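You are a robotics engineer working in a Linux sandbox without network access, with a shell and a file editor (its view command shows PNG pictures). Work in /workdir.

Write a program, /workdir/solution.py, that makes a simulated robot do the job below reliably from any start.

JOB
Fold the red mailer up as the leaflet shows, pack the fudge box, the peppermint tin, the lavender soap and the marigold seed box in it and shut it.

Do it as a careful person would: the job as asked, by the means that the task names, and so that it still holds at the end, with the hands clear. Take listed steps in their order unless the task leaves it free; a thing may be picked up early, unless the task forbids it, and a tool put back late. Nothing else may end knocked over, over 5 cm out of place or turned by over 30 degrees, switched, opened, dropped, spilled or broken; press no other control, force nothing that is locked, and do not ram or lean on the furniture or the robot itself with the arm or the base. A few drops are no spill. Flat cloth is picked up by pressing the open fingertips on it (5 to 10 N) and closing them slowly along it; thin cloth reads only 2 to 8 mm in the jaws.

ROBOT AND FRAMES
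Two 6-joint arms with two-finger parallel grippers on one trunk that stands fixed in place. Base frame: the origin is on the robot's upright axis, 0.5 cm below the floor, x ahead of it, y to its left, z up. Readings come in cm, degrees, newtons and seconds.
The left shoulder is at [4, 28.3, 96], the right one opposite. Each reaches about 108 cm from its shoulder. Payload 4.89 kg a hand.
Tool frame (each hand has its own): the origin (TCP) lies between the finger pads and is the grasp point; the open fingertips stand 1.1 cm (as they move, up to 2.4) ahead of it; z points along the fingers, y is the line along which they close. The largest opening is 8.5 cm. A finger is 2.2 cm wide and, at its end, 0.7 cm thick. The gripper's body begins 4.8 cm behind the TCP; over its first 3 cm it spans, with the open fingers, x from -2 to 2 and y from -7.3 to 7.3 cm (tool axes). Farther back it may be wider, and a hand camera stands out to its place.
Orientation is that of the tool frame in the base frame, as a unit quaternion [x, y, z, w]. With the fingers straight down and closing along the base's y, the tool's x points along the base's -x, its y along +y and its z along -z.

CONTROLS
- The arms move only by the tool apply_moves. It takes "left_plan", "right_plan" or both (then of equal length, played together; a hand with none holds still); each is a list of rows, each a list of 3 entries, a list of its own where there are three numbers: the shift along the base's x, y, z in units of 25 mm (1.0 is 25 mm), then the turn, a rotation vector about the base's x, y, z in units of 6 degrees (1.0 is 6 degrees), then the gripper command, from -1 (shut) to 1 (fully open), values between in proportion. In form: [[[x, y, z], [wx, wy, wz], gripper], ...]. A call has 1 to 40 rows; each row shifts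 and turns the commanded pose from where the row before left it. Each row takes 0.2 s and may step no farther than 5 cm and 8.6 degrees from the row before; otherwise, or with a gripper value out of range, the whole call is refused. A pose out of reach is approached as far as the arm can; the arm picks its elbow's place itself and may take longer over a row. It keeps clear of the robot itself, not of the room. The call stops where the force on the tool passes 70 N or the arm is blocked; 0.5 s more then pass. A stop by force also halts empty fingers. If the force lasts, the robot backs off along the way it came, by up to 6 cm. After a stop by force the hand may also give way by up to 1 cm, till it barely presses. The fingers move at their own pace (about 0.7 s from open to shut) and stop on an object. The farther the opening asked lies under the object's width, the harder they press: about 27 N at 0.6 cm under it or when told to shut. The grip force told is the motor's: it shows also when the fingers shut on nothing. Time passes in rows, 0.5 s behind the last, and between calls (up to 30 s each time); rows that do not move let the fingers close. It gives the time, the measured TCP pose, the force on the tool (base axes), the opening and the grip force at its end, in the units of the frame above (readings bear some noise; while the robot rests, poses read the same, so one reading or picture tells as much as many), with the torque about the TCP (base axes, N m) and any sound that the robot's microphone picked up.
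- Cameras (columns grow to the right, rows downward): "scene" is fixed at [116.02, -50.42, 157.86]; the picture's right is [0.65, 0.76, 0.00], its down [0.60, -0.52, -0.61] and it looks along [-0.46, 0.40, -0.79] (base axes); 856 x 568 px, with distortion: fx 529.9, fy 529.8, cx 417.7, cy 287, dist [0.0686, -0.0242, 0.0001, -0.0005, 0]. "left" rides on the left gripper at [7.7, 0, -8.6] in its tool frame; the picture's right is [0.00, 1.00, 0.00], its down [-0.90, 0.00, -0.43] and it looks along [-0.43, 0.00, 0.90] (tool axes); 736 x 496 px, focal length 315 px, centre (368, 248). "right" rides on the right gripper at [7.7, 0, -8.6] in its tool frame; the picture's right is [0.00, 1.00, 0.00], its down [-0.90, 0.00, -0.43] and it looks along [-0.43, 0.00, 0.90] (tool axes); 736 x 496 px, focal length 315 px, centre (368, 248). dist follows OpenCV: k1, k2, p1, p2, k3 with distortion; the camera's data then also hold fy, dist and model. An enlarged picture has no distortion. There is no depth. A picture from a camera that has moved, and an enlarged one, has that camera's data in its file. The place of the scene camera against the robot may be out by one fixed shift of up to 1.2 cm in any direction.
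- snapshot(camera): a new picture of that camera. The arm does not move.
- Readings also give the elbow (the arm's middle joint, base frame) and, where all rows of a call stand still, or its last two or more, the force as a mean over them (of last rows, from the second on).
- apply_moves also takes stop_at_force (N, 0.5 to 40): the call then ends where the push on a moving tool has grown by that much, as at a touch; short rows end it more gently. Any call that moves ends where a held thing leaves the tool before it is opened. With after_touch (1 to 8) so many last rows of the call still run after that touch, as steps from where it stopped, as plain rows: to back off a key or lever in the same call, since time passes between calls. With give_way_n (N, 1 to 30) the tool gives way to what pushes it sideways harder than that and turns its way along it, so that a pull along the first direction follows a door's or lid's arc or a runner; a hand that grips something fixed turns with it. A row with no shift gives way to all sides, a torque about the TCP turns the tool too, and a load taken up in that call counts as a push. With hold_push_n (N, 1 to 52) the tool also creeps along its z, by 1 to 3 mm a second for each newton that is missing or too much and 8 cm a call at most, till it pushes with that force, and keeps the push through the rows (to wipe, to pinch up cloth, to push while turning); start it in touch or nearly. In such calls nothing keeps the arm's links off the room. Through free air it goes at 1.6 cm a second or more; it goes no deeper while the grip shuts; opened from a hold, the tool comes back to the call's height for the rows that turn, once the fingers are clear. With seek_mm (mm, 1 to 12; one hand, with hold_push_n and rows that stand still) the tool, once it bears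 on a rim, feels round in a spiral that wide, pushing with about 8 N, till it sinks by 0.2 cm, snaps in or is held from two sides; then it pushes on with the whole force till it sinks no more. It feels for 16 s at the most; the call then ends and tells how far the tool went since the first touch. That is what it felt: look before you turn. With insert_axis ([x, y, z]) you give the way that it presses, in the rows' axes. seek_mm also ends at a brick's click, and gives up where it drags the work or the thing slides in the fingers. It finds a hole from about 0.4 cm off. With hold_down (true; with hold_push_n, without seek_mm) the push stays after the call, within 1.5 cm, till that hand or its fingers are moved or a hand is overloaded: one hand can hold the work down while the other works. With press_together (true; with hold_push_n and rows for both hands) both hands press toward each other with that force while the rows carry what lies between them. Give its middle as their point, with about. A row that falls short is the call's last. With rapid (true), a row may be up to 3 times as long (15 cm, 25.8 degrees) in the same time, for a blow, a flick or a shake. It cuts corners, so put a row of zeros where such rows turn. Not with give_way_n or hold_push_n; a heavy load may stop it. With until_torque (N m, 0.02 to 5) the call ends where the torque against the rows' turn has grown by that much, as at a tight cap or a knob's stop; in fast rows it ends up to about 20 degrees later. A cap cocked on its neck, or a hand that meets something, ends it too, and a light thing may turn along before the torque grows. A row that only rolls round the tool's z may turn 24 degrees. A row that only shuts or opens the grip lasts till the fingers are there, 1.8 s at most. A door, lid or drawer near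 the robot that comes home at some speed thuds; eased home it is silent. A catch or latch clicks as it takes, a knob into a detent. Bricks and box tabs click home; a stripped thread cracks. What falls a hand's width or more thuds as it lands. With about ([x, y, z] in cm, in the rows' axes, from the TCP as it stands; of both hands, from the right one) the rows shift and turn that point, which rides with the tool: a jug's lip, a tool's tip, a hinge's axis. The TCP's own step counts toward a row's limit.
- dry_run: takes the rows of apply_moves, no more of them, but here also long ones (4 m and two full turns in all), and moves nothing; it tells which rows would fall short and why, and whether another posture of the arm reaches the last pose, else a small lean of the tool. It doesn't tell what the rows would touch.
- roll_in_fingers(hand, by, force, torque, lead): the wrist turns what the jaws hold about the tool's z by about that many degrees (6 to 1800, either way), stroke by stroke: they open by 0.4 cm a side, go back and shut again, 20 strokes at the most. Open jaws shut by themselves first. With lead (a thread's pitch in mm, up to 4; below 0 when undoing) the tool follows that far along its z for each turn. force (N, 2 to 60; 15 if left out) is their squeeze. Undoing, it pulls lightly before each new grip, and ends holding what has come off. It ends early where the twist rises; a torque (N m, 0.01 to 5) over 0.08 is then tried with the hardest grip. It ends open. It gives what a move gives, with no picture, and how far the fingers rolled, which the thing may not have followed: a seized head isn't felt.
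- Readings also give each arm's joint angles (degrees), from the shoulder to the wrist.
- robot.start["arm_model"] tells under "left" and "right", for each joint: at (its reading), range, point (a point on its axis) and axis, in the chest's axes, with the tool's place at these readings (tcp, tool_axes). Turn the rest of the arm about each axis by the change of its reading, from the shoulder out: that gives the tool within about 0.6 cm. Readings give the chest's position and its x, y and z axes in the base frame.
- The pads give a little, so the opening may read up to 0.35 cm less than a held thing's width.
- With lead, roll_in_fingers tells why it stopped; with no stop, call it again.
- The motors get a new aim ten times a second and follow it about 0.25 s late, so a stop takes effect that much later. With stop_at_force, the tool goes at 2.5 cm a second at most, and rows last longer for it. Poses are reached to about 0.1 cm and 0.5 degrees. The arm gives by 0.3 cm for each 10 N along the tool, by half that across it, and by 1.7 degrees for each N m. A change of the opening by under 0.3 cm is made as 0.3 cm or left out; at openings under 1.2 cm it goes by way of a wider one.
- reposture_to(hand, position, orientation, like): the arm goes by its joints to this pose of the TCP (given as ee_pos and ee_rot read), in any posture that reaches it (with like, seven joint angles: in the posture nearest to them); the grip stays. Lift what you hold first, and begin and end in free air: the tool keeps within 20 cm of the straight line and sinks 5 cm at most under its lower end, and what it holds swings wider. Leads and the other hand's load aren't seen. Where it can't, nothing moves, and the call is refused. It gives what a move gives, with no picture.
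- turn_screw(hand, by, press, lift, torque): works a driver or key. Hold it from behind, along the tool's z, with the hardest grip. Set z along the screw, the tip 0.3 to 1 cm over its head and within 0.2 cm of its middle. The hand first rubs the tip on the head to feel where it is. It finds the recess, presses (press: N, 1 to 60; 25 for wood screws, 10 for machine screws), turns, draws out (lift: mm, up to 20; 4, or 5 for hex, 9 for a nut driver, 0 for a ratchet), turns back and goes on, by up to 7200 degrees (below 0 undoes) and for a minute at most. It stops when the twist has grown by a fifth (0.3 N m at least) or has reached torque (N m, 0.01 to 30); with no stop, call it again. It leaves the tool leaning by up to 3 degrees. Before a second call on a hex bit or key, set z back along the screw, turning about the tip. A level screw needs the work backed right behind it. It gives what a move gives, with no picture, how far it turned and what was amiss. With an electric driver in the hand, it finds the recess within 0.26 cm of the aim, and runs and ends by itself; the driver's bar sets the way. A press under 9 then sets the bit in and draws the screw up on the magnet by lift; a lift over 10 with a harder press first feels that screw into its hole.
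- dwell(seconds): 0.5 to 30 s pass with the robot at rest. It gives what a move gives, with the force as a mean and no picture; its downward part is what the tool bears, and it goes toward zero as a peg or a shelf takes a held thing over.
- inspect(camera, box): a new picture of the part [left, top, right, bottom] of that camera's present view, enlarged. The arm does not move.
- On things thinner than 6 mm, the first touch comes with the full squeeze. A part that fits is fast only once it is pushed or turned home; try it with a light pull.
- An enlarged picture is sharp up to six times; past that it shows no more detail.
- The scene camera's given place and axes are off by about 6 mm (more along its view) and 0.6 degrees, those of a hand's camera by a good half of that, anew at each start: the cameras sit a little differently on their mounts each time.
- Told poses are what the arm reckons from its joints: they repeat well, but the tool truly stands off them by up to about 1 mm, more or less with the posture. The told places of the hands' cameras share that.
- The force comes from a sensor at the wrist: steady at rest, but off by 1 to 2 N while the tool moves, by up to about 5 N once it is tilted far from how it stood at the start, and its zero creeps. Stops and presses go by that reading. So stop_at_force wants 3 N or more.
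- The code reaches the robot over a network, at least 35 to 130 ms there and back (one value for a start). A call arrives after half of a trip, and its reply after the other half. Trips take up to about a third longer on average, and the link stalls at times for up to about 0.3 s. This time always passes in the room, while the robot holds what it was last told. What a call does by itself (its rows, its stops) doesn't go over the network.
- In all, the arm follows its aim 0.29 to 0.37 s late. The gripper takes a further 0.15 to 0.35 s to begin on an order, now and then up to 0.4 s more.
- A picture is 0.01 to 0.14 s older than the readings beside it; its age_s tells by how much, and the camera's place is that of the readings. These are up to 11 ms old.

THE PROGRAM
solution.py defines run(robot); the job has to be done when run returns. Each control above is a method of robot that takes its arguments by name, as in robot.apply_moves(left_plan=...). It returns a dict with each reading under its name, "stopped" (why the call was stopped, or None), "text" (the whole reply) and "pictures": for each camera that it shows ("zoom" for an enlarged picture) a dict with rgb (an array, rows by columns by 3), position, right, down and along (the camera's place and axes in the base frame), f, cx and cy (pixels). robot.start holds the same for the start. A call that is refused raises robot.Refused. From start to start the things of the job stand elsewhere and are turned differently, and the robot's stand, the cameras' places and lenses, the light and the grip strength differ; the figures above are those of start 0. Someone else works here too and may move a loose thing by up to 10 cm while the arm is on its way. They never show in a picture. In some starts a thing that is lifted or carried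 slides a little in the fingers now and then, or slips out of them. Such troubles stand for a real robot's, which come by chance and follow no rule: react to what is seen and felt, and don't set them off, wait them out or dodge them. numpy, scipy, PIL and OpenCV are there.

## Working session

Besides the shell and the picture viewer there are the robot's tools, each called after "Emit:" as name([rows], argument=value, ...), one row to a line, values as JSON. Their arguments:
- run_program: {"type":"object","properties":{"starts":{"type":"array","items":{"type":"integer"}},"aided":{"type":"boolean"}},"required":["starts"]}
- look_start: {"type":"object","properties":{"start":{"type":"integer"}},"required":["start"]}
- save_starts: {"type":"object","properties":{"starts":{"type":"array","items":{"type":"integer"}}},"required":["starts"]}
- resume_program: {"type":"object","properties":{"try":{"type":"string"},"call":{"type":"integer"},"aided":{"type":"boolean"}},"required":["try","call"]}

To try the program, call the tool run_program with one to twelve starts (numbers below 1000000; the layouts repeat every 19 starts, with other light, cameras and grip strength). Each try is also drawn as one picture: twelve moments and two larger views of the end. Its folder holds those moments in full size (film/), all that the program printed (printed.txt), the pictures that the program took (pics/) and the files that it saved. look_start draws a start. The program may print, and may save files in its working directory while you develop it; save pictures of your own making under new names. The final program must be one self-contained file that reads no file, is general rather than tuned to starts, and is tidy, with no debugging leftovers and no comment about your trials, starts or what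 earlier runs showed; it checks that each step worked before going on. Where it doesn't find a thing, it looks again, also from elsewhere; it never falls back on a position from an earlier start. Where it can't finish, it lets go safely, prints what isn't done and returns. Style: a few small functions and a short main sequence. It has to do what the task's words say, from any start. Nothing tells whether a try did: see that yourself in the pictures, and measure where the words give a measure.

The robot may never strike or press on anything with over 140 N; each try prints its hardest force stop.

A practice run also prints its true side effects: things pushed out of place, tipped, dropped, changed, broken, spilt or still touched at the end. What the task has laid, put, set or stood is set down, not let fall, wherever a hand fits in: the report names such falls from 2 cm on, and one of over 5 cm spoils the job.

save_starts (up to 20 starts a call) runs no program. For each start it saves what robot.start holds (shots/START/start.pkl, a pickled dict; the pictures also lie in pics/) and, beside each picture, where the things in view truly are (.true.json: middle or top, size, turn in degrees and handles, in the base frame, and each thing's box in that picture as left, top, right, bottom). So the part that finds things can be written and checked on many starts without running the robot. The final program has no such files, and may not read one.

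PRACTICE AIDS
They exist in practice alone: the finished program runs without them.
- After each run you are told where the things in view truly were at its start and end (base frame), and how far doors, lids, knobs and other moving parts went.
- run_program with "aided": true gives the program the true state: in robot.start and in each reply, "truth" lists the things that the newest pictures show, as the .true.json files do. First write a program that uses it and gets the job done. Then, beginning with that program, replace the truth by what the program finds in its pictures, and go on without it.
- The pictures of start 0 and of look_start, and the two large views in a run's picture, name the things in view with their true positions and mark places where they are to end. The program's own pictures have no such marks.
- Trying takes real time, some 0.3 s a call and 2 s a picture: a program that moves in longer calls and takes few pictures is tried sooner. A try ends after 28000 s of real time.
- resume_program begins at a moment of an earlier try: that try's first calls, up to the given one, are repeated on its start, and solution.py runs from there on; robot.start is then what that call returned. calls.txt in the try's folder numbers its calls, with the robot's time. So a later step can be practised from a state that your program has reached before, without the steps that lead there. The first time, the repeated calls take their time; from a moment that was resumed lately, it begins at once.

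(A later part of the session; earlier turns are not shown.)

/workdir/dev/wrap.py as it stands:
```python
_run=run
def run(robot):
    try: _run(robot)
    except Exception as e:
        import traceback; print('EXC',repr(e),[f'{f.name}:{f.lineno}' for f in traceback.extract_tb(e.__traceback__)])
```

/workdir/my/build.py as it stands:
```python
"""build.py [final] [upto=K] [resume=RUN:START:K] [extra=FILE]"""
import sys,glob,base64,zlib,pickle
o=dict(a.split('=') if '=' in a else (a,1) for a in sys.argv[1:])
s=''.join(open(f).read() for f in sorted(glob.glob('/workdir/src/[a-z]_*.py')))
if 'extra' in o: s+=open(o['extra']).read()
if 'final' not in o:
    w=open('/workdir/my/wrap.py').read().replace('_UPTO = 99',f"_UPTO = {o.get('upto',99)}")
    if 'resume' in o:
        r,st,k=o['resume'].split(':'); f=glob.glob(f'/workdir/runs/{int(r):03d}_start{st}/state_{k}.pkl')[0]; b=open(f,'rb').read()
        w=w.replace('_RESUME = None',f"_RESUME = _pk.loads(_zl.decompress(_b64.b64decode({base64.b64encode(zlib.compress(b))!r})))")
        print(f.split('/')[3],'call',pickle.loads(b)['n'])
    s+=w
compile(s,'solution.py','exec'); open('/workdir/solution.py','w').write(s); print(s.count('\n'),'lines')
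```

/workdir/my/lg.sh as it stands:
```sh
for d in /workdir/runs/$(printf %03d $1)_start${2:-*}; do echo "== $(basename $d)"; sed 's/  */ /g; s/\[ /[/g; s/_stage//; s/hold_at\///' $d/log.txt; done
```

Emit:
run_program(starts=[203,204,205,206,208,209,210,211,214,218,221,226])

```text
start 203: the program ran to its end; ended at 1588 s after 837 calls; force stops 1, the hardest at 70 N; side effects: none; picture: runs/082_start203/film.png
truly, at the start (base frame, cm): red mailer middle [62.1, 5.6, 73.7], turned -171.0 degrees; fudge box middle [31.7, -17.3, 74.6], turned 98.0 degrees; red mailer inside top [62.2, 5.2, 73.9], turned -171.0 degrees; peppermint tin middle [41.3, -7.0, 74.4], turned -176.0 degrees; lavender soap middle [87.1, -11.5, 74.5], turned 130.0 degrees; marigold seed box middle [97.3, 0.1, 74.5], turned 81.0 degrees; mailer leaflet middle [71.5, 31.5, 86.9], turned -1.0 degrees; red mailer right lid wing middle [54.5, -13.3, 73.7], turned to 0.0 degrees (shut 90.0, open 0.0); red mailer front wall middle [60.8, 14.3, 73.7], turned to 0.0 degrees (shut 90.0, open 0.0); red mailer left front ear middle [72.1, 16.0, 73.7], turned to -0.0 degrees (shut 90.0, open 0.0); red mailer tuck flap middle [66.2, -19.8, 73.7], turned to -0.0 degrees (shut 90.0, open 0.0); red mailer lid middle [64.9, -11.6, 73.7], turned to -0.0 degrees (shut 90.0, open 0.0); red mailer right back ear middle [52.2, -4.7, 73.7], turned to 0.0 degrees (shut 90.0, open 0.0); red mailer right front ear middle [49.4, 12.4, 73.7], turned to -0.0 degrees (shut 90.0, open 0.0); red mailer back wall middle [63.5, -3.1, 73.7], turned to -0.0 degrees (shut 90.0, open 0.0); red mailer left outer wall middle [74.5, 7.6, 73.7], turned to -0.0 degrees (shut 90.0, open 0.0)
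truly, at the end (base frame, cm): mailer leaflet middle [71.5, 31.5, 86.9], turned -1.0 degrees; note d piano key middle [54.7, 64.5, 74.4], turned -86.0 degrees
truly, parts that move: red mailer right lid wing turns from 90 (shut) to 0 (open) degrees: 0 at the start, 0 to 162.6 on the way, 93.1 at the end; red mailer front wall turns from 90 (shut) to 0 (open) degrees: 0 at the start, 0 to 155.9 on the way, 89.5 at the end; red mailer left front ear turns from 90 (shut) to 0 (open) degrees: -0 at the start, -61.6 to 159.6 on the way, 90 at the end; red mailer tuck flap turns from 90 (shut) to 0 (open) degrees: -0 at the start, -0 to 117.6 on the way, 88.1 at the end; red mailer lid turns from 90 (shut) to 0 (open) degrees: -0 at the start, -8.4 to 91.5 on the way, 91.5 at the end; red mailer right back ear turns from 90 (shut) to 0 (open) degrees: 0 at the start, -53.8 to 147.3 on the way, 89.5 at the end; red mailer right front ear turns from 90 (shut) to 0 (open) degrees: -0 at the start, -61.6 to 160.3 on the way, 89.5 at the end; red mailer back wall turns from 90 (shut) to 0 (open) degrees: -0 at the start, -0 to 154.9 on the way, 90.9 at the end

start 204: the program ran to its end; ended at 1466 s after 797 calls; force stops 0; side effects: none; picture: runs/082_start204/film.png
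truly, at the start (base frame, cm): red mailer middle [58.1, -49.9, 75.0], turned -31.0 degrees; fudge box middle [46.5, -18.3, 75.9], turned 9.0 degrees; red mailer inside top [58.3, -49.6, 75.1], turned -31.0 degrees; peppermint tin middle [57.1, -20.5, 75.7], turned 172.0 degrees; lavender soap middle [93.9, -58.4, 75.9], turned -160.0 degrees; marigold seed box middle [77.4, -76.0, 75.7], turned -101.0 degrees; red mailer left front ear middle [43.8, -51.5, 75.0], turned to -0.0 degrees (shut 90.0, open 0.0); red mailer front wall middle [53.7, -57.5, 75.0], turned to 0.0 degrees (shut 90.0, open 0.0); mailer leaflet middle [87.7, -15.6, 88.1], turned -43.0 degrees; red mailer left outer wall middle [47.4, -43.6, 75.0], turned to -0.0 degrees (shut 90.0, open 0.0); red mailer left wall top middle [44.4, -41.8, 75.0], turned to 0.0 degrees (shut 90.0, open 0.0); red mailer left inner wall middle [41.4, -40.0, 75.0], turned to 0.0 degrees (shut 90.0, open 0.0); red mailer right front ear middle [63.6, -63.2, 75.0], turned to -0.0 degrees (shut 90.0, open 0.0); red mailer left back ear middle [52.7, -36.6, 75.0], turned to 0.0 degrees (shut 90.0, open 0.0); red mailer tuck flap middle [71.2, -27.8, 75.0], turned to -0.0 degrees (shut 90.0, open 0.0); red mailer back wall middle [62.6, -42.3, 75.0], turned to -0.0 degrees (shut 90.0, open 0.0)
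truly, at the end (base frame, cm): red mailer right wall top middle [56.4, -19.6, 81.3], turned to 91.0 degrees (shut 90.0, open 0.0); red mailer right outer wall middle [56.4, -19.9, 78.2], turned to 89.6 degrees (shut 90.0, open 0.0); red mailer right lid wing middle [56.4, -18.6, 78.7], turned to 92.9 degrees (shut 90.0, open 0.0); red mailer right inner wall middle [56.3, -19.2, 78.2], turned to 88.3 degrees (shut 90.0, open 0.0)
truly, parts that move: red mailer left front ear turns from 90 (shut) to 0 (open) degrees: -0 at the start, -61.3 to 159.4 on the way, 89.5 at the end; red mailer front wall turns from 90 (shut) to 0 (open) degrees: 0 at the start, 0 to 155.9 on the way, 89.3 at the end; red mailer left outer wall turns from 90 (shut) to 0 (open) degrees: -0 at the start, -0 to 90.1 on the way, 89.6 at the end; red mailer left wall top turns from 90 (shut) to 0 (open) degrees: 0 at the start, -0.1 to 98.2 on the way, 92.3 at the end; red mailer left inner wall turns from 90 (shut) to 0 (open) degrees: 0 at the start, -0.1 to 110.1 on the way, 87 at the end; red mailer right front ear turns from 90 (shut) to 0 (open) degrees: -0 at the start, -61.3 to 160.2 on the way, 89.5 at the end; red mailer left back ear turns from 90 (shut) to 0 (open) degrees: 0 at the start, -46.2 to 147.2 on the way, 89.5 at the end; red mailer tuck flap turns from 90 (shut) to 0 (open) degrees: -0 at the start, -0.5 to 110.6 on the way, 88.3 at the end

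start 205: the program ran to its end; ended at 1453 s after 776 calls; force stops 0; side effects: none; picture: runs/082_start205/film.png
truly, at the start (base frame, cm): red mailer middle [67.7, -5.6, 73.7], turned -9.0 degrees; fudge box middle [41.2, -14.4, 74.5], turned 69.0 degrees; red mailer inside top [67.8, -5.2, 73.8], turned -9.0 degrees; peppermint tin middle [40.9, 14.2, 74.4], turned 110.0 degrees; lavender soap middle [102.8, 0.6, 74.5], turned -70.0 degrees; marigold seed box middle [95.5, 11.9, 74.4], turned 49.0 degrees; mailer leaflet middle [68.4, 38.2, 86.8], turned 4.0 degrees; red mailer tuck flap middle [71.6, 19.8, 73.7], turned to -0.0 degrees (shut 90.0, open 0.0); red mailer left front ear middle [55.0, -12.4, 73.7], turned to -0.0 degrees (shut 90.0, open 0.0); red mailer front wall middle [66.4, -14.2, 73.7], turned to 0.0 degrees (shut 90.0, open 0.0); red mailer left lid wing middle [59.9, 13.3, 73.7], turned to 0.0 degrees (shut 90.0, open 0.0); red mailer lid middle [70.3, 11.7, 73.7], turned to -0.0 degrees (shut 90.0, open 0.0); red mailer left outer wall middle [55.3, -3.7, 73.7], turned to -0.0 degrees (shut 90.0, open 0.0); red mailer left wall top middle [51.9, -3.2, 73.7], turned to 0.0 degrees (shut 90.0, open 0.0); red mailer left inner wall middle [48.5, -2.6, 73.7], turned to 0.0 degrees (shut 90.0, open 0.0); red mailer right lid wing middle [80.7, 10.1, 73.7], turned to 0.0 degrees (shut 90.0, open 0.0)
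truly, at the end (base frame, cm): mailer leaflet middle [68.4, 38.2, 86.8], turned 4.0 degrees
truly, parts that move: red mailer tuck flap turns from 90 (shut) to 0 (open) degrees: -0 at the start, -0 to 115.3 on the way, 88.2 at the end; red mailer left front ear turns from 90 (shut) to 0 (open) degrees: -0 at the start, -62.8 to 159.6 on the way, 89.5 at the end; red mailer front wall turns from 90 (shut) to 0 (open) degrees: 0 at the start, 0 to 156.3 on the way, 89.3 at the end; red mailer left lid wing turns from 90 (shut) to 0 (open) degrees: 0 at the start, 0 to 161.2 on the way, 92.6 at the end; red mailer lid turns from 90 (shut) to 0 (open) degrees: -0 at the start, -10.5 to 91.3 on the way, 91.3 at the end; red mailer left outer wall turns from 90 (shut) to 0 (open) degrees: -0 at the start, -0 to 90.4 on the way, 89.6 at the end; red mailer left wall top turns from 90 (shut) to 0 (open) degrees: 0 at the start, 0 to 98.3 on the way, 93.3 at the end; red mailer left inner wall turns from 90 (shut) to 0 (open) degrees: 0 at the start, 0 to 107.9 on the way, 86.1 at the end

start 206: the program ran to its end; ended at 806 s after 395 calls; force stops 2, the hardest at 75 N; side effects: none; picture: runs/082_start206/film.png
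truly, at the start (base frame, cm): red mailer middle [65.3, -7.8, 74.0], turned 2.0 degrees; fudge box middle [36.1, -20.1, 74.8], turned -16.0 degrees; red mailer inside top [65.3, -7.4, 74.1], turned 2.0 degrees; peppermint tin middle [43.9, 4.2, 74.7], turned 127.0 degrees; lavender soap middle [105.0, -12.7, 74.8], turned -98.0 degrees; marigold seed box middle [93.5, -3.8, 74.8], turned -144.0 degrees; mailer leaflet middle [69.7, 32.5, 87.1], turned -2.0 degrees; red mailer front wall middle [65.7, -16.6, 74.0], turned to 0.0 degrees (shut 90.0, open 0.0); red mailer left front ear middle [54.2, -17.0, 74.0], turned to -0.0 degrees (shut 90.0, open 0.0); red mailer left lid wing middle [54.0, 9.2, 74.0], turned to 0.0 degrees (shut 90.0, open 0.0); red mailer tuck flap middle [64.2, 17.9, 74.0], turned to -0.0 degrees (shut 90.0, open 0.0); red mailer lid middle [64.6, 9.6, 74.0], turned to -0.0 degrees (shut 90.0, open 0.0); red mailer right front ear middle [77.1, -16.0, 74.0], turned to -0.0 degrees (shut 90.0, open 0.0); red mailer left back ear middle [53.4, 0.3, 74.0], turned to 0.0 degrees (shut 90.0, open 0.0); red mailer back wall middle [64.9, 1.0, 74.0], turned to -0.0 degrees (shut 90.0, open 0.0); red mailer right lid wing middle [75.1, 10.1, 74.0], turned to 0.0 degrees (shut 90.0, open 0.0)
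truly, at the end (base frame, cm): red mailer middle [55.4, -2.0, 74.0], turned -57.0 degrees; fudge box middle [36.1, -20.1, 74.8], turned -16.0 degrees; red mailer inside top [55.7, -1.8, 74.1], turned -57.0 degrees; peppermint tin middle [28.0, 7.1, 74.7], turned 122.0 degrees; lavender soap middle [105.0, -12.7, 74.8], turned -98.0 degrees; marigold seed box middle [93.5, -3.8, 74.8], turned -144.0 degrees; mailer leaflet middle [69.7, 32.5, 87.1], turned -2.0 degrees; red mailer left lid wing middle [55.5, 10.5, 85.7], turned to 0.1 degrees (shut 90.0, open 0.0); note d piano key middle [55.9, 63.9, 74.6], turned -90.0 degrees
truly, parts that move: red mailer front wall turns from 90 (shut) to 0 (open) degrees: 0 at the start, 0 to 154.6 on the way, 88.4 at the end; red mailer left front ear turns from 90 (shut) to 0 (open) degrees: -0 at the start, -57.2 to 160.7 on the way, 93 at the end; red mailer left lid wing turns from 90 (shut) to 0 (open) degrees: 0 at the start, 0 to 0.3 on the way, 0.1 at the end; red mailer tuck flap turns from 90 (shut) to 0 (open) degrees: -0 at the start, -0 to 2 on the way, 0.9 at the end; red mailer lid turns from 90 (shut) to 0 (open) degrees: -0 at the start, -11.4 to 8.6 on the way, 1 at the end; red mailer right front ear turns from 90 (shut) to 0 (open) degrees: -0 at the start, -57.2 to 158.5 on the way, 90.1 at the end; red mailer left back ear turns from 90 (shut) to 0 (open) degrees: 0 at the start, -59.4 to 147.8 on the way, 84.4 at the end; red mailer back wall turns from 90 (shut) to 0 (open) degrees: -0 at the start, -0 to 156.5 on the way, 83.4 at the end
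Stopped because the side's inner half caught on something. Not done: locking the right side, locking the left side, the right lid wing, the left lid wing, the tuck flap, packing the fudge box, packing the peppermint tin, packing the lavender soap, packing the marigold seed box, shutting the lid.

start 208: the program ran to its end; ended at 1347 s after 733 calls; force stops 0; side effects: none; picture: runs/082_start208/film.png
truly, at the start (base frame, cm): red mailer middle [61.7, -35.9, 74.0], turned -56.0 degrees; fudge box middle [35.1, -15.0, 74.8], turned 168.0 degrees; red mailer inside top [62.1, -35.6, 74.1], turned -56.0 degrees; peppermint tin middle [44.7, 0.7, 74.8], turned 1.0 degrees; lavender soap middle [92.7, -58.3, 74.8], turned 131.0 degrees; marigold seed box middle [90.3, -36.5, 74.7], turned -142.0 degrees; red mailer front wall middle [54.5, -40.8, 74.0], turned to 0.0 degrees (shut 90.0, open 0.0); red mailer right front ear middle [61.1, -50.2, 74.0], turned to -0.0 degrees (shut 90.0, open 0.0); red mailer left front ear middle [48.1, -31.3, 74.0], turned to -0.0 degrees (shut 90.0, open 0.0); red mailer right outer wall middle [68.8, -46.2, 74.0], turned to -0.0 degrees (shut 90.0, open 0.0); red mailer left outer wall middle [54.7, -25.5, 74.0], turned to -0.0 degrees (shut 90.0, open 0.0); red mailer left inner wall middle [50.8, -19.8, 74.0], turned to 0.0 degrees (shut 90.0, open 0.0); red mailer right wall top middle [70.7, -49.1, 74.0], turned to 0.0 degrees (shut 90.0, open 0.0); red mailer left wall top middle [52.7, -22.7, 74.0], turned to 0.0 degrees (shut 90.0, open 0.0); red mailer left back ear middle [62.4, -21.5, 74.0], turned to 0.0 degrees (shut 90.0, open 0.0); red mailer left lid wing middle [70.2, -17.3, 74.0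], turned to 0.0 degrees (shut 90.0, open 0.0)
truly, at the end (base frame, cm): 
truly, parts that move: red mailer front wall turns from 90 (shut) to 0 (open) degrees: 0 at the start, 0 to 155.9 on the way, 89.4 at the end; red mailer right front ear turns from 90 (shut) to 0 (open) degrees: -0 at the start, -61.6 to 160.1 on the way, 89.5 at the end; red mailer left front ear turns from 90 (shut) to 0 (open) degrees: -0 at the start, -61.6 to 159.3 on the way, 89.5 at the end; red mailer right outer wall turns from 90 (shut) to 0 (open) degrees: -0 at the start, -0 to 90.3 on the way, 89.6 at the end; red mailer left outer wall turns from 90 (shut) to 0 (open) degrees: -0 at the start, -0.3 to 90.4 on the way, 89.6 at the end; red mailer left inner wall turns from 90 (shut) to 0 (open) degrees: 0 at the start, 0 to 109.1 on the way, 86.1 at the end; red mailer right wall top turns from 90 (shut) to 0 (open) degrees: 0 at the start, 0 to 94.9 on the way, 91.9 at the end; red mailer left wall top turns from 90 (shut) to 0 (open) degrees: 0 at the start, -0.4 to 98.2 on the way, 93.3 at the end

start 209: the program ran to its end; ended at 1339 s after 724 calls; force stops 0; side effects: none; picture: runs/082_start209/film.png
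truly, at the start (base frame, cm): red mailer middle [69.3, -11.0, 74.7], turned -24.0 degrees; fudge box middle [27.6, -10.3, 75.5], turned 25.0 degrees; red mailer inside top [69.5, -10.7, 74.8], turned -24.0 degrees; peppermint tin middle [47.9, 10.3, 75.4], turned 142.0 degrees; lavender soap middle [107.8, -23.0, 75.6], turned -62.0 degrees; marigold seed box middle [97.4, -13.9, 75.5], turned -35.0 degrees; mailer leaflet middle [69.9, 28.2, 87.8], turned -7.0 degrees; red mailer right front ear middle [76.2, -23.7, 74.7], turned to -0.0 degrees (shut 90.0, open 0.0); red mailer front wall middle [65.7, -19.0, 74.7], turned to 0.0 degrees (shut 90.0, open 0.0); red mailer left lid wing middle [67.0, 9.2, 74.7], turned to 0.0 degrees (shut 90.0, open 0.0); red mailer left back ear middle [62.5, 1.6, 74.7], turned to 0.0 degrees (shut 90.0, open 0.0); red mailer tuck flap middle [80.0, 12.4, 74.7], turned to -0.0 degrees (shut 90.0, open 0.0); red mailer left front ear middle [55.3, -14.1, 74.7], turned to -0.0 degrees (shut 90.0, open 0.0); red mailer lid middle [76.6, 4.9, 74.7], turned to -0.0 degrees (shut 90.0, open 0.0); red mailer right outer wall middle [80.7, -16.2, 74.7], turned to -0.0 degrees (shut 90.0, open 0.0); red mailer right wall top middle [83.9, -17.6, 74.7], turned to 0.0 degrees (shut 90.0, open 0.0)
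truly, at the end (base frame, cm): mailer leaflet middle [69.9, 28.2, 87.8], turned -7.0 degrees; black piano key middle [64.2, 54.8, 75.9], turned -96.0 degrees
truly, parts that move: red mailer right front ear turns from 90 (shut) to 0 (open) degrees: -0 at the start, -57.4 to 158.3 on the way, 89.5 at the end; red mailer front wall turns from 90 (shut) to 0 (open) degrees: 0 at the start, 0 to 154.7 on the way, 89.4 at the end; red mailer left lid wing turns from 90 (shut) to 0 (open) degrees: 0 at the start, 0 to 161.7 on the way, 92.7 at the end; red mailer left back ear turns from 90 (shut) to 0 (open) degrees: 0 at the start, -67 to 146.3 on the way, 89.5 at the end; red mailer tuck flap turns from 90 (shut) to 0 (open) degrees: -0 at the start, -0 to 111.6 on the way, 88.1 at the end; red mailer left front ear turns from 90 (shut) to 0 (open) degrees: -0 at the start, -57.4 to 160.6 on the way, 89.5 at the end; red mailer lid turns from 90 (shut) to 0 (open) degrees: -0 at the start, -10.8 to 91.5 on the way, 91.5 at the end; red mailer right outer wall turns from 90 (shut) to 0 (open) degrees: -0 at the start, -0.4 to 90.4 on the way, 89.6 at the end

start 210: the program ran to its end; ended at 1280 s after 704 calls; force stops 0; side effects: none; picture: runs/082_start210/film.png
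truly, at the start (base frame, cm): red mailer middle [72.5, -5.5, 73.9], turned -10.0 degrees; fudge box middle [33.3, 6.1, 74.8], turned 86.0 degrees; red mailer inside top [72.6, -5.1, 74.0], turned -10.0 degrees; peppermint tin middle [44.1, -11.5, 74.7], turned 99.0 degrees; lavender soap middle [96.2, 7.0, 74.8], turned 144.0 degrees; marigold seed box middle [103.5, -3.5, 74.7], turned 76.0 degrees; mailer leaflet middle [74.1, 36.5, 87.0], turned -6.0 degrees; red mailer tuck flap middle [77.0, 19.8, 73.9], turned to -0.0 degrees (shut 90.0, open 0.0); red mailer left front ear middle [59.6, -12.0, 73.9], turned to -0.0 degrees (shut 90.0, open 0.0); red mailer left lid wing middle [65.2, 13.6, 73.9], turned to 0.0 degrees (shut 90.0, open 0.0); red mailer front wall middle [70.9, -14.1, 73.9], turned to 0.0 degrees (shut 90.0, open 0.0); red mailer lid middle [75.6, 11.7, 73.9], turned to -0.0 degrees (shut 90.0, open 0.0); red mailer left outer wall middle [60.2, -3.3, 73.9], turned to -0.0 degrees (shut 90.0, open 0.0); red mailer left wall top middle [56.7, -2.6, 73.9], turned to 0.0 degrees (shut 90.0, open 0.0); red mailer left inner wall middle [53.4, -2.0, 73.9], turned to 0.0 degrees (shut 90.0, open 0.0); red mailer right lid wing middle [85.9, 9.9, 73.9], turned to 0.0 degrees (shut 90.0, open 0.0)
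truly, at the end (base frame, cm): mailer leaflet middle [73.7, 38.1, 87.0], turned -7.0 degrees
truly, parts that move: red mailer tuck flap turns from 90 (shut) to 0 (open) degrees: -0 at the start, -0 to 113.7 on the way, 88.3 at the end; red mailer left front ear turns from 90 (shut) to 0 (open) degrees: -0 at the start, -53.9 to 160.6 on the way, 89.6 at the end; red mailer left lid wing turns from 90 (shut) to 0 (open) degrees: 0 at the start, 0 to 161.5 on the way, 92.4 at the end; red mailer front wall turns from 90 (shut) to 0 (open) degrees: 0 at the start, 0 to 153.6 on the way, 89.3 at the end; red mailer lid turns from 90 (shut) to 0 (open) degrees: -0 at the start, -13.1 to 91.3 on the way, 91.2 at the end; red mailer left outer wall turns from 90 (shut) to 0 (open) degrees: -0 at the start, -0 to 90.3 on the way, 89.6 at the end; red mailer left wall top turns from 90 (shut) to 0 (open) degrees: 0 at the start, 0 to 98.4 on the way, 93.3 at the end; red mailer left inner wall turns from 90 (shut) to 0 (open) degrees: 0 at the start, 0 to 102.5 on the way, 86 at the end

start 211: the program ran to its end; ended at 1395 s after 790 calls; force stops 0; side effects: none; picture: runs/082_start211/film.png
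truly, at the start (base frame, cm): red mailer middle [69.4, -14.2, 74.6], turned -43.0 degrees; fudge box middle [42.9, 11.1, 75.5], turned 129.0 degrees; red mailer inside top [69.7, -13.9, 74.8], turned -43.0 degrees; peppermint tin middle [68.3, 14.9, 75.3], turned -149.0 degrees; lavender soap middle [91.8, -31.8, 75.4], turned -92.0 degrees; marigold seed box middle [103.8, -39.2, 75.4], turned 35.0 degrees; red mailer front wall middle [63.4, -20.6, 74.6], turned to 0.0 degrees (shut 90.0, open 0.0); red mailer right front ear middle [71.9, -28.4, 74.6], turned to -0.0 degrees (shut 90.0, open 0.0); red mailer left inner wall middle [55.2, -1.0, 74.6], turned to 0.0 degrees (shut 90.0, open 0.0); red mailer left front ear middle [55.1, -12.7, 74.6], turned to -0.0 degrees (shut 90.0, open 0.0); red mailer left back ear middle [66.9, 0.0, 74.6], turned to 0.0 degrees (shut 90.0, open 0.0); red mailer left wall top middle [57.7, -3.3, 74.6], turned to 0.0 degrees (shut 90.0, open 0.0); red mailer left lid wing middle [73.7, 5.7, 74.6], turned to 0.0 degrees (shut 90.0, open 0.0); red mailer left outer wall middle [60.3, -5.7, 74.6], turned to -0.0 degrees (shut 90.0, open 0.0); red mailer right outer wall middle [78.5, -22.8, 74.6], turned to -0.0 degrees (shut 90.0, open 0.0); red mailer right wall top middle [81.1, -25.2, 74.6], turned to 0.0 degrees (shut 90.0, open 0.0)
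truly, at the end (base frame, cm): 
truly, parts that move: red mailer front wall turns from 90 (shut) to 0 (open) degrees: 0 at the start, 0 to 155.2 on the way, 89.5 at the end; red mailer right front ear turns from 90 (shut) to 0 (open) degrees: -0 at the start, -59.2 to 159.4 on the way, 89.5 at the end; red mailer left inner wall turns from 90 (shut) to 0 (open) degrees: 0 at the start, 0 to 110.1 on the way, 87.3 at the end; red mailer left front ear turns from 90 (shut) to 0 (open) degrees: -0 at the start, -59.2 to 159.1 on the way, 89.5 at the end; red mailer left back ear turns from 90 (shut) to 0 (open) degrees: 0 at the start, -56.1 to 148.7 on the way, 89.5 at the end; red mailer left wall top turns from 90 (shut) to 0 (open) degrees: 0 at the start, 0 to 98.6 on the way, 92.1 at the end; red mailer left lid wing turns from 90 (shut) to 0 (open) degrees: 0 at the start, 0 to 160.5 on the way, 92 at the end; red mailer left outer wall turns from 90 (shut) to 0 (open) degrees: -0 at the start, -0 to 90.4 on the way, 89.6 at the end

start 214: the program ran to its end; ended at 1408 s after 755 calls; force stops 0; side effects: none; picture: runs/082_start214/film.png
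truly, at the start (base frame, cm): red mailer middle [73.9, -4.4, 74.7], turned 18.0 degrees; fudge box middle [42.8, 13.9, 75.6], turned -149.0 degrees; red mailer inside top [73.8, -4.0, 74.8], turned 18.0 degrees; peppermint tin middle [44.3, 0.2, 75.5], turned 156.0 degrees; lavender soap middle [102.8, -14.0, 75.5], turned 33.0 degrees; marigold seed box middle [101.2, -5.8, 75.5], turned -26.0 degrees; red mailer left lid wing middle [58.4, 9.0, 74.7], turned to 0.0 degrees (shut 90.0, open 0.0); red mailer tuck flap middle [65.9, 20.1, 74.7], turned to -0.0 degrees (shut 90.0, open 0.0); red mailer lid middle [68.5, 12.2, 74.7], turned to -0.0 degrees (shut 90.0, open 0.0); mailer leaflet middle [68.5, 36.1, 87.8], turned -1.0 degrees; red mailer left back ear middle [60.3, 0.3, 74.7], turned to 0.0 degrees (shut 90.0, open 0.0); red mailer left front ear middle [65.7, -16.2, 74.7], turned to -0.0 degrees (shut 90.0, open 0.0); red mailer back wall middle [71.1, 4.0, 74.7], turned to -0.0 degrees (shut 90.0, open 0.0); red mailer left wall top middle [58.7, -9.4, 74.7], turned to 0.0 degrees (shut 90.0, open 0.0); red mailer left inner wall middle [55.5, -10.4, 74.7], turned to 0.0 degrees (shut 90.0, open 0.0); red mailer front wall middle [76.6, -12.7, 74.7], turned to 0.0 degrees (shut 90.0, open 0.0)
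truly, at the end (base frame, cm): mailer leaflet middle [68.5, 36.1, 87.8], turned -1.0 degrees
truly, parts that move: red mailer left lid wing turns from 90 (shut) to 0 (open) degrees: 0 at the start, 0 to 162 on the way, 92.9 at the end; red mailer tuck flap turns from 90 (shut) to 0 (open) degrees: -0 at the start, -0 to 116.2 on the way, 88.1 at the end; red mailer lid turns from 90 (shut) to 0 (open) degrees: -0 at the start, -4 to 91.5 on the way, 91.4 at the end; red mailer left back ear turns from 90 (shut) to 0 (open) degrees: 0 at the start, -55.6 to 146.2 on the way, 89.5 at the end; red mailer left front ear turns from 90 (shut) to 0 (open) degrees: -0 at the start, -56.6 to 158.5 on the way, 89.5 at the end; red mailer back wall turns from 90 (shut) to 0 (open) degrees: -0 at the start, -0 to 155.2 on the way, 90.9 at the end; red mailer left wall top turns from 90 (shut) to 0 (open) degrees: 0 at the start, 0 to 98.3 on the way, 93.2 at the end; red mailer left inner wall turns from 90 (shut) to 0 (open) degrees: 0 at the start, 0 to 110.1 on the way, 86.1 at the end

start 218: the program ran to its end; ended at 1518 s after 815 calls; force stops 0; side effects: none; picture: runs/082_start218/film.png
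truly, at the start (base frame, cm): red mailer middle [70.5, -40.2, 74.7], turned -123.0 degrees; fudge box middle [79.7, 3.7, 75.6], turned 54.0 degrees; red mailer inside top [70.8, -40.4, 74.8], turned -123.0 degrees; peppermint tin middle [75.8, -5.4, 75.5], turned -6.0 degrees; lavender soap middle [73.3, -66.4, 75.5], turned -54.0 degrees; marigold seed box middle [71.6, -81.5, 75.4], turned -171.0 degrees; red mailer right inner wall middle [59.8, -56.4, 74.7], turned to 0.0 degrees (shut 90.0, open 0.0); red mailer right front ear middle [56.9, -45.1, 74.7], turned to -0.0 degrees (shut 90.0, open 0.0); red mailer right wall top middle [61.7, -53.6, 74.7], turned to 0.0 degrees (shut 90.0, open 0.0); red mailer right outer wall middle [63.6, -50.7, 74.7], turned to -0.0 degrees (shut 90.0, open 0.0); red mailer right back ear middle [71.4, -54.6, 74.7], turned to 0.0 degrees (shut 90.0, open 0.0); red mailer front wall middle [63.1, -35.4, 74.7], turned to 0.0 degrees (shut 90.0, open 0.0); red mailer back wall middle [77.8, -45.1, 74.7], turned to -0.0 degrees (shut 90.0, open 0.0); red mailer right lid wing middle [79.3, -58.6, 74.7], turned to 0.0 degrees (shut 90.0, open 0.0); red mailer left front ear middle [69.5, -25.9, 74.7], turned to -0.0 degrees (shut 90.0, open 0.0); red mailer lid middle [85.0, -49.8, 74.7], turned to -0.0 degrees (shut 90.0, open 0.0)
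truly, at the end (base frame, cm): red mailer right wall top middle [66.0, -32.9, 81.0], turned to 86.5 degrees (shut 90.0, open 0.0); red mailer right outer wall middle [65.9, -33.2, 77.8], turned to 89.6 degrees (shut 90.0, open 0.0); red mailer right lid wing middle [66.5, -32.1, 78.4], turned to 92.2 degrees (shut 90.0, open 0.0); red mailer right inner wall middle [66.2, -32.5, 77.9], turned to 92.8 degrees (shut 90.0, open 0.0); red mailer lid middle [69.5, -24.6, 80.7], turned to 91.5 degrees (shut 90.0, open 0.0); red mailer front wall middle [64.1, -22.4, 77.8], turned to 89.4 degrees (shut 90.0, open 0.0); red mailer tuck flap middle [64.4, -22.5, 77.7], turned to 88.1 degrees (shut 90.0, open 0.0)
truly, parts that move: red mailer right inner wall turns from 90 (shut) to 0 (open) degrees: 0 at the start, 0 to 120.6 on the way, 92.8 at the end; red mailer right front ear turns from 90 (shut) to 0 (open) degrees: -0 at the start, -57.4 to 159.8 on the way, 89.5 at the end; red mailer right wall top turns from 90 (shut) to 0 (open) degrees: 0 at the start, -0.4 to 98.2 on the way, 86.5 at the end; red mailer right outer wall turns from 90 (shut) to 0 (open) degrees: -0 at the start, -0.2 to 90.5 on the way, 89.6 at the end; red mailer right back ear turns from 90 (shut) to 0 (open) degrees: 0 at the start, -49.2 to 146.5 on the way, 89.5 at the end; red mailer front wall turns from 90 (shut) to 0 (open) degrees: 0 at the start, 0 to 154.7 on the way, 89.4 at the end; red mailer back wall turns from 90 (shut) to 0 (open) degrees: -0 at the start, -0 to 153.3 on the way, 90.9 at the end; red mailer right lid wing turns from 90 (shut) to 0 (open) degrees: 0 at the start, 0 to 161.3 on the way, 92.2 at the end

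start 221: the program ran to its end; ended at 1589 s after 884 calls; force stops 0; side effects: none; picture: runs/082_start221/film.png
truly, at the start (base frame, cm): red mailer middle [64.2, -28.5, 74.2], turned 15.0 degrees; fudge box middle [44.6, -4.8, 75.0], turned -112.0 degrees; red mailer inside top [64.0, -28.1, 74.4], turned 15.0 degrees; peppermint tin middle [32.0, -23.0, 75.0], turned -24.0 degrees; lavender soap middle [94.2, -35.1, 75.1], turned 33.0 degrees; marigold seed box middle [103.3, -9.2, 74.9], turned -49.0 degrees; mailer leaflet middle [67.0, 15.2, 87.3], turned -5.0 degrees; red mailer tuck flap middle [57.5, -3.6, 74.2], turned to -0.0 degrees (shut 90.0, open 0.0); red mailer left front ear middle [55.3, -39.8, 74.2], turned to -0.0 degrees (shut 90.0, open 0.0); red mailer right lid wing middle [69.8, -8.9, 74.2], turned to 0.0 degrees (shut 90.0, open 0.0); red mailer left inner wall middle [45.4, -33.5, 74.2], turned to 0.0 degrees (shut 90.0, open 0.0); red mailer left wall top middle [48.7, -32.6, 74.2], turned to 0.0 degrees (shut 90.0, open 0.0); red mailer lid middle [59.6, -11.6, 74.2], turned to -0.0 degrees (shut 90.0, open 0.0); red mailer left outer wall middle [52.1, -31.7, 74.2], turned to -0.0 degrees (shut 90.0, open 0.0); red mailer front wall middle [66.4, -37.0, 74.2], turned to 0.0 degrees (shut 90.0, open 0.0); red mailer left lid wing middle [49.5, -14.3, 74.2], turned to 0.0 degrees (shut 90.0, open 0.0)
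truly, at the end (base frame, cm): note d piano key middle [61.7, 47.1, 74.9], turned -96.0 degrees; black piano key middle [63.6, 41.4, 75.4], turned -96.0 degrees; note a piano key middle [62.2, 52.4, 74.9], turned -96.0 degrees; black piano key middle [65.2, 57.6, 75.4], turned -96.0 degrees
truly, parts that move: red mailer tuck flap turns from 90 (shut) to 0 (open) degrees: -0 at the start, -0 to 115.8 on the way, 88.2 at the end; red mailer left front ear turns from 90 (shut) to 0 (open) degrees: -0 at the start, -59.8 to 155.1 on the way, 89.5 at the end; red mailer right lid wing turns from 90 (shut) to 0 (open) degrees: 0 at the start, 0 to 162.5 on the way, 92.7 at the end; red mailer left inner wall turns from 90 (shut) to 0 (open) degrees: 0 at the start, -0.1 to 108.8 on the way, 87.9 at the end; red mailer left wall top turns from 90 (shut) to 0 (open) degrees: 0 at the start, 0 to 98.3 on the way, 91.5 at the end; red mailer lid turns from 90 (shut) to 0 (open) degrees: -0 at the start, -3 to 91.3 on the way, 91.3 at the end; red mailer left outer wall turns from 90 (shut) to 0 (open) degrees: -0 at the start, -0 to 90.4 on the way, 89.6 at the end; red mailer front wall turns from 90 (shut) to 0 (open) degrees: 0 at the start, 0 to 155.4 on the way, 89.3 at the end

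start 226: the program ran to its end; ended at 1323 s after 731 calls; force stops 0; side effects: none; picture: runs/082_start226/film.png
truly, at the start (base frame, cm): red mailer middle [54.5, 0.7, 73.8], turned -109.0 degrees; fudge box middle [34.1, -12.2, 74.6], turned 161.0 degrees; red mailer inside top [54.8, 0.6, 74.0], turned -109.0 degrees; peppermint tin middle [37.5, 14.6, 74.5], turned 40.0 degrees; lavender soap middle [94.4, 14.3, 74.7], turned -48.0 degrees; marigold seed box middle [105.2, -10.5, 74.5], turned 95.0 degrees; red mailer right lid wing middle [67.5, -15.0, 73.8], turned to 0.0 degrees (shut 90.0, open 0.0); mailer leaflet middle [72.0, 36.1, 86.9], turned -4.0 degrees; red mailer right back ear middle [58.9, -13.0, 73.8], turned to 0.0 degrees (shut 90.0, open 0.0); red mailer tuck flap middle [78.8, -7.8, 73.8], turned to -0.0 degrees (shut 90.0, open 0.0); red mailer lid middle [70.9, -5.0, 73.8], turned to -0.0 degrees (shut 90.0, open 0.0); red mailer left inner wall middle [60.8, 19.0, 73.8], turned to 0.0 degrees (shut 90.0, open 0.0); red mailer left wall top middle [59.7, 15.8, 73.8], turned to 0.0 degrees (shut 90.0, open 0.0); red mailer left front ear middle [50.0, 14.4, 73.8], turned to -0.0 degrees (shut 90.0, open 0.0); red mailer left outer wall middle [58.6, 12.5, 73.8], turned to -0.0 degrees (shut 90.0, open 0.0); red mailer right inner wall middle [48.1, -17.7, 73.8], turned to -0.0 degrees (shut 90.0, open 0.0)
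truly, at the end (base frame, cm): red mailer middle [55.9, -1.7, 73.8], turned -51.0 degrees; mailer leaflet middle [72.0, 36.1, 86.9], turned -4.0 degrees
truly, parts that move: red mailer right lid wing turns from 90 (shut) to 0 (open) degrees: 0 at the start, 0 to 161.9 on the way, 92.8 at the end; red mailer right back ear turns from 90 (shut) to 0 (open) degrees: 0 at the start, -69.7 to 145.2 on the way, 89.5 at the end; red mailer tuck flap turns from 90 (shut) to 0 (open) degrees: -0 at the start, -0 to 113.3 on the way, 88.1 at the end; red mailer lid turns from 90 (shut) to 0 (open) degrees: -0 at the start, -12.7 to 91.5 on the way, 91.5 at the end; red mailer left inner wall turns from 90 (shut) to 0 (open) degrees: 0 at the start, 0 to 109.7 on the way, 86.2 at the end; red mailer left wall top turns from 90 (shut) to 0 (open) degrees: 0 at the start, 0 to 98.3 on the way, 93.2 at the end; red mailer left front ear turns from 90 (shut) to 0 (open) degrees: -0 at the start, -59.8 to 160.3 on the way, 89.5 at the end; red mailer left outer wall turns from 90 (shut) to 0 (open) degrees: -0 at the start, -0 to 90.4 on the way, 89.6 at the end
```

```bash
cd /workdir; cp solution.py /tmp/final_082.py; python3 my/build.py upto=9; grep -n -i "stop" runs/082_start206/calls.txt | head; grep -n -i "stop" runs/082_start203/calls.txt | head -5; head -5 runs/082_start203/calls.txt; ls runs/082_start210/film
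```

```text
1974 lines
1 3.7 s apply_moves
2 4.8 s dwell
3 8.4 s apply_moves
4 9.5 s dwell
5 9.7 s snapshot
00_0s.png
01_73s.png
02_138s.png
03_232s.png
04_419s.png
05_514s.png
06_706s.png
07_806s.png
08_969s.png
09_1129s.png
10_1227s.png
11_1280s.png
```

Emit:
run_program(starts=[206,203,210], aided=true)

```text
start 206: the program ran to its end; ended at 666 s after 329 calls; force stops 0; side effects: none; picture: runs/083_start206/film.png
truly, at the start (base frame, cm): red mailer middle [65.3, -7.8, 74.0], turned 2.0 degrees; fudge box middle [36.1, -20.1, 74.8], turned -16.0 degrees; red mailer inside top [65.3, -7.4, 74.1], turned 2.0 degrees; peppermint tin middle [43.9, 4.2, 74.7], turned 127.0 degrees; lavender soap middle [105.0, -12.7, 74.8], turned -98.0 degrees; marigold seed box middle [93.5, -3.8, 74.8], turned -144.0 degrees; mailer leaflet middle [69.7, 32.5, 87.1], turned -2.0 degrees; red mailer front wall middle [65.7, -16.6, 74.0], turned to 0.0 degrees (shut 90.0, open 0.0); red mailer left front ear middle [54.2, -17.0, 74.0], turned to -0.0 degrees (shut 90.0, open 0.0); red mailer left lid wing middle [54.0, 9.2, 74.0], turned to 0.0 degrees (shut 90.0, open 0.0); red mailer tuck flap middle [64.2, 17.9, 74.0], turned to -0.0 degrees (shut 90.0, open 0.0); red mailer lid middle [64.6, 9.6, 74.0], turned to -0.0 degrees (shut 90.0, open 0.0); red mailer right front ear middle [77.1, -16.0, 74.0], turned to -0.0 degrees (shut 90.0, open 0.0); red mailer left back ear middle [53.4, 0.3, 74.0], turned to 0.0 degrees (shut 90.0, open 0.0); red mailer back wall middle [64.9, 1.0, 74.0], turned to -0.0 degrees (shut 90.0, open 0.0); red mailer right lid wing middle [75.1, 10.1, 74.0], turned to 0.0 degrees (shut 90.0, open 0.0)
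truly, at the end (base frame, cm): red mailer middle [57.5, -6.4, 74.0], turned -58.0 degrees; fudge box middle [36.1, -20.1, 74.8], turned -16.0 degrees; red mailer inside top [57.9, -6.2, 74.1], turned -58.0 degrees; peppermint tin middle [27.9, 7.1, 74.7], turned 122.0 degrees; lavender soap middle [105.0, -12.7, 74.8], turned -98.0 degrees; marigold seed box middle [93.5, -3.8, 74.8], turned -144.0 degrees; mailer leaflet middle [69.7, 32.5, 87.1], turned -2.0 degrees; note d piano key middle [55.9, 63.9, 74.6], turned -90.0 degrees; brass thumb nut middle [68.9, 56.7, 74.6], turned -180.0 degrees
truly, parts that move: red mailer front wall turns from 90 (shut) to 0 (open) degrees: 0 at the start, 0 to 155.1 on the way, 89.9 at the end; red mailer left front ear turns from 90 (shut) to 0 (open) degrees: -0 at the start, -58.9 to 159.9 on the way, 89.5 at the end; red mailer left lid wing turns from 90 (shut) to 0 (open) degrees: 0 at the start, 0 to 0.2 on the way, 0.1 at the end; red mailer tuck flap turns from 90 (shut) to 0 (open) degrees: -0 at the start, -0 to 2.1 on the way, 1 at the end; red mailer lid turns from 90 (shut) to 0 (open) degrees: -0 at the start, -10.9 to 8.7 on the way, 0.7 at the end; red mailer right front ear turns from 90 (shut) to 0 (open) degrees: -0 at the start, -58.9 to 158.8 on the way, 89.5 at the end; red mailer left back ear turns from 90 (shut) to 0 (open) degrees: 0 at the start, -58.7 to 146 on the way, 89.5 at the end; red mailer back wall turns from 90 (shut) to 0 (open) degrees: -0 at the start, -0 to 156.3 on the way, 88.7 at the end

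start 203: the program ran to its end; ended at 786 s after 381 calls; force stops 1, the hardest at 104 N; side effects: none; picture: runs/083_start203/film.png
truly, at the start (base frame, cm): red mailer middle [62.1, 5.6, 73.7], turned -171.0 degrees; fudge box middle [31.7, -17.3, 74.6], turned 98.0 degrees; red mailer inside top [62.2, 5.2, 73.9], turned -171.0 degrees; peppermint tin middle [41.3, -7.0, 74.4], turned -176.0 degrees; lavender soap middle [87.1, -11.5, 74.5], turned 130.0 degrees; marigold seed box middle [97.3, 0.1, 74.5], turned 81.0 degrees; mailer leaflet middle [71.5, 31.5, 86.9], turned -1.0 degrees; red mailer right lid wing middle [54.5, -13.3, 73.7], turned to 0.0 degrees (shut 90.0, open 0.0); red mailer front wall middle [60.8, 14.3, 73.7], turned to 0.0 degrees (shut 90.0, open 0.0); red mailer left front ear middle [72.1, 16.0, 73.7], turned to -0.0 degrees (shut 90.0, open 0.0); red mailer tuck flap middle [66.2, -19.8, 73.7], turned to -0.0 degrees (shut 90.0, open 0.0); red mailer lid middle [64.9, -11.6, 73.7], turned to -0.0 degrees (shut 90.0, open 0.0); red mailer right back ear middle [52.2, -4.7, 73.7], turned to 0.0 degrees (shut 90.0, open 0.0); red mailer right front ear middle [49.4, 12.4, 73.7], turned to -0.0 degrees (shut 90.0, open 0.0); red mailer back wall middle [63.5, -3.1, 73.7], turned to -0.0 degrees (shut 90.0, open 0.0); red mailer left outer wall middle [74.5, 7.6, 73.7], turned to -0.0 degrees (shut 90.0, open 0.0)
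truly, at the end (base frame, cm): red mailer middle [57.3, -5.9, 73.7], turned -58.0 degrees; fudge box middle [31.7, -17.3, 74.6], turned 98.0 degrees; red mailer inside top [57.7, -5.7, 73.9], turned -58.0 degrees; peppermint tin middle [30.1, 19.2, 74.4], turned -111.0 degrees; lavender soap middle [96.0, -15.0, 74.5], turned -163.0 degrees; marigold seed box middle [97.3, 0.1, 74.5], turned 81.0 degrees; mailer leaflet middle [71.5, 31.5, 86.9], turned -1.0 degrees; note d piano key middle [54.7, 64.5, 74.4], turned -86.0 degrees
truly, parts that move: red mailer right lid wing turns from 90 (shut) to 0 (open) degrees: 0 at the start, 0 to 1.4 on the way, 0.8 at the end; red mailer front wall turns from 90 (shut) to 0 (open) degrees: 0 at the start, 0 to 156.9 on the way, 89.4 at the end; red mailer left front ear turns from 90 (shut) to 0 (open) degrees: -0 at the start, -64.6 to 161.1 on the way, 89.5 at the end; red mailer tuck flap turns from 90 (shut) to 0 (open) degrees: -0 at the start, -0 to 2.1 on the way, 0.9 at the end; red mailer lid turns from 90 (shut) to 0 (open) degrees: -0 at the start, -11.8 to 8.6 on the way, 0.8 at the end; red mailer right back ear turns from 90 (shut) to 0 (open) degrees: 0 at the start, -60.6 to 147.7 on the way, 89.5 at the end; red mailer right front ear turns from 90 (shut) to 0 (open) degrees: -0 at the start, -64.6 to 160.3 on the way, 89.5 at the end; red mailer back wall turns from 90 (shut) to 0 (open) degrees: -0 at the start, -0 to 156.8 on the way, 88.7 at the end

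start 210: the program ran to its end; ended at 757 s after 415 calls; force stops 0; side effects: none; picture: runs/083_start210/film.png
truly, at the start (base frame, cm): red mailer middle [72.5, -5.5, 73.9], turned -10.0 degrees; fudge box middle [33.3, 6.1, 74.8], turned 86.0 degrees; red mailer inside top [72.6, -5.1, 74.0], turned -10.0 degrees; peppermint tin middle [44.1, -11.5, 74.7], turned 99.0 degrees; lavender soap middle [96.2, 7.0, 74.8], turned 144.0 degrees; marigold seed box middle [103.5, -3.5, 74.7], turned 76.0 degrees; mailer leaflet middle [74.1, 36.5, 87.0], turned -6.0 degrees; red mailer tuck flap middle [77.0, 19.8, 73.9], turned to -0.0 degrees (shut 90.0, open 0.0); red mailer left front ear middle [59.6, -12.0, 73.9], turned to -0.0 degrees (shut 90.0, open 0.0); red mailer left lid wing middle [65.2, 13.6, 73.9], turned to 0.0 degrees (shut 90.0, open 0.0); red mailer front wall middle [70.9, -14.1, 73.9], turned to 0.0 degrees (shut 90.0, open 0.0); red mailer lid middle [75.6, 11.7, 73.9], turned to -0.0 degrees (shut 90.0, open 0.0); red mailer left outer wall middle [60.2, -3.3, 73.9], turned to -0.0 degrees (shut 90.0, open 0.0); red mailer left wall top middle [56.7, -2.6, 73.9], turned to 0.0 degrees (shut 90.0, open 0.0); red mailer left inner wall middle [53.4, -2.0, 73.9], turned to 0.0 degrees (shut 90.0, open 0.0); red mailer right lid wing middle [85.9, 9.9, 73.9], turned to 0.0 degrees (shut 90.0, open 0.0)
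truly, at the end (base frame, cm): red mailer middle [58.6, -3.6, 73.9], turned -58.0 degrees; fudge box middle [32.0, -8.9, 74.8], turned 117.0 degrees; red mailer inside top [58.9, -3.4, 74.1], turned -58.0 degrees; peppermint tin middle [44.1, -11.5, 74.7], turned 99.0 degrees; lavender soap middle [96.2, 7.0, 74.8], turned 144.0 degrees; marigold seed box middle [103.5, -3.5, 74.7], turned 76.0 degrees; mailer leaflet middle [74.1, 36.5, 87.0], turned -6.0 degrees
truly, parts that move: red mailer tuck flap turns from 90 (shut) to 0 (open) degrees: -0 at the start, -0 to 2.2 on the way, 0.9 at the end; red mailer left front ear turns from 90 (shut) to 0 (open) degrees: -0 at the start, -58.8 to 159.4 on the way, 89.5 at the end; red mailer left lid wing turns from 90 (shut) to 0 (open) degrees: 0 at the start, 0 to 0.2 on the way, 0.2 at the end; red mailer front wall turns from 90 (shut) to 0 (open) degrees: 0 at the start, 0 to 155.1 on the way, 89.3 at the end; red mailer lid turns from 90 (shut) to 0 (open) degrees: -0 at the start, -7.1 to 10.8 on the way, 2.1 at the end; red mailer left outer wall turns from 90 (shut) to 0 (open) degrees: -0 at the start, -0 to 90.1 on the way, 89.6 at the end; red mailer left wall top turns from 90 (shut) to 0 (open) degrees: 0 at the start, -0.1 to 98.2 on the way, 94.9 at the end; red mailer left inner wall turns from 90 (shut) to 0 (open) degrees: 0 at the start, 0 to 103.3 on the way, 84.7 at the end
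```

```bash
cd /workdir; sh my/lg.sh 83 203 | head -42 | cut -c1-170
```

```text
== 083_start203
#0 finding the things call 0 t=0
 loc 12 p6 feel_table 0.1 n646 e[-1 1 2] -0 
 sight p6 fudge True [31.9 -17.5] 96 e[2. 1.] 2 ds[-0.8 -0.5 -0.1] tilt0
 sight p6 peppe True [41.7 -6.9] 6 e[-4. -0.] -2 ds[-0.4 -0.1 0.1] tilt0
 sight p6 laven True [86.8 -11.4] 129 e[-3. -2.] 1 ds[-0.4 -0.1 0. ] tilt0
 sight p6 marig True [96.8 0.1] 260 e[-1. 4.] 1 ds[-0.2 0.1 0.1] tilt0
#1 the front wall call 17 t=36
 place 13 [60. -2.3] -63
 place 15 [60. -4.3] -93
 place 15 [52. -2.3] -69
 place 13 [60. -2.3] -63
 sight p7 peppe True [41.2 -6.9] 4 e[1. -1.] 0 ds[-0.8 -0.1 0.1] tilt0
 sight p8 laven True [87.1 -11.3] 131 e[-1. 1.] -1 ds[-0.7 -0.2 -0. ] tilt0
 loc 56 p11 push_blank 0.2 n299 e[0 1 0] -0 
 loc 62 p14 push_blank/push_along 0.5 n283 e[-1 1 0] -1 
 loc 66 p17 push_blank/push_along 0.5 n257 e[0 2 0] -0 
 STOP 67 front/push_blank/push_along/follow stopped in row 4 (right hand): the force on the tool passed 
 TROUBLE 67 an arm was held up: stopped in row 4 (right hand): the force on the tool passed its limit at 104 N (the readings are from after the stop); the commanded pose 
 loc 78 p20 measure 2.9 n806 e[1 1 0] -0 rfe=3
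 meas 78 p20 front:0 | 
#1 the front wall call 78 t=153
 place 1 [58.2 -6.4] -90
 place 6 [58.2 -6.4] -90
 place 10 [54.2 -2.4] -72
 place 1 [58.2 -6.4] -90
 loc 97 p27 calibrate 0.0 n804 e[1 1 0] -0 
 loc 103 p31 press 0.0 n561 e[1 -1 0] -1 
 loc 110 p34 fold_front/get_under/pry 0.1 n413 e[1 0 0] -1 
 loc 129 p37 measure 0.2 n788 e[1 -1 0] 0 fw=89 lfe=-65 rfe=-33
 meas 129 p37 front:93 | 
#2 the back wall call 129 t=251
 place 5 [48.5 -8.4] -83
 place 4 [54.5 -2.4] -71
 place 4 [54.5 -2.4] -71
 loc 134 p40 pinch 0.1 n654 e[1 0 0] 0 lfe=-33
 loc 152 p43 crease_back/measure 0.2 n163 e[1 -1 1] -0 bw=29
 meas 152 p43 back:30 | 
 loc 163 p46 fold_back/get_under 0.2 n174 e[-1 0 0] 0 
 loc 177 p49 measure 0.1 n280 e[-1 -1 0] 0 bw=92 fw=86 lbe=-61 rbe=-31
 meas 177 p49 back:90 | 
 loc 183 p52 measure 0.1 n394 e[-1 -2 0] 0 
```

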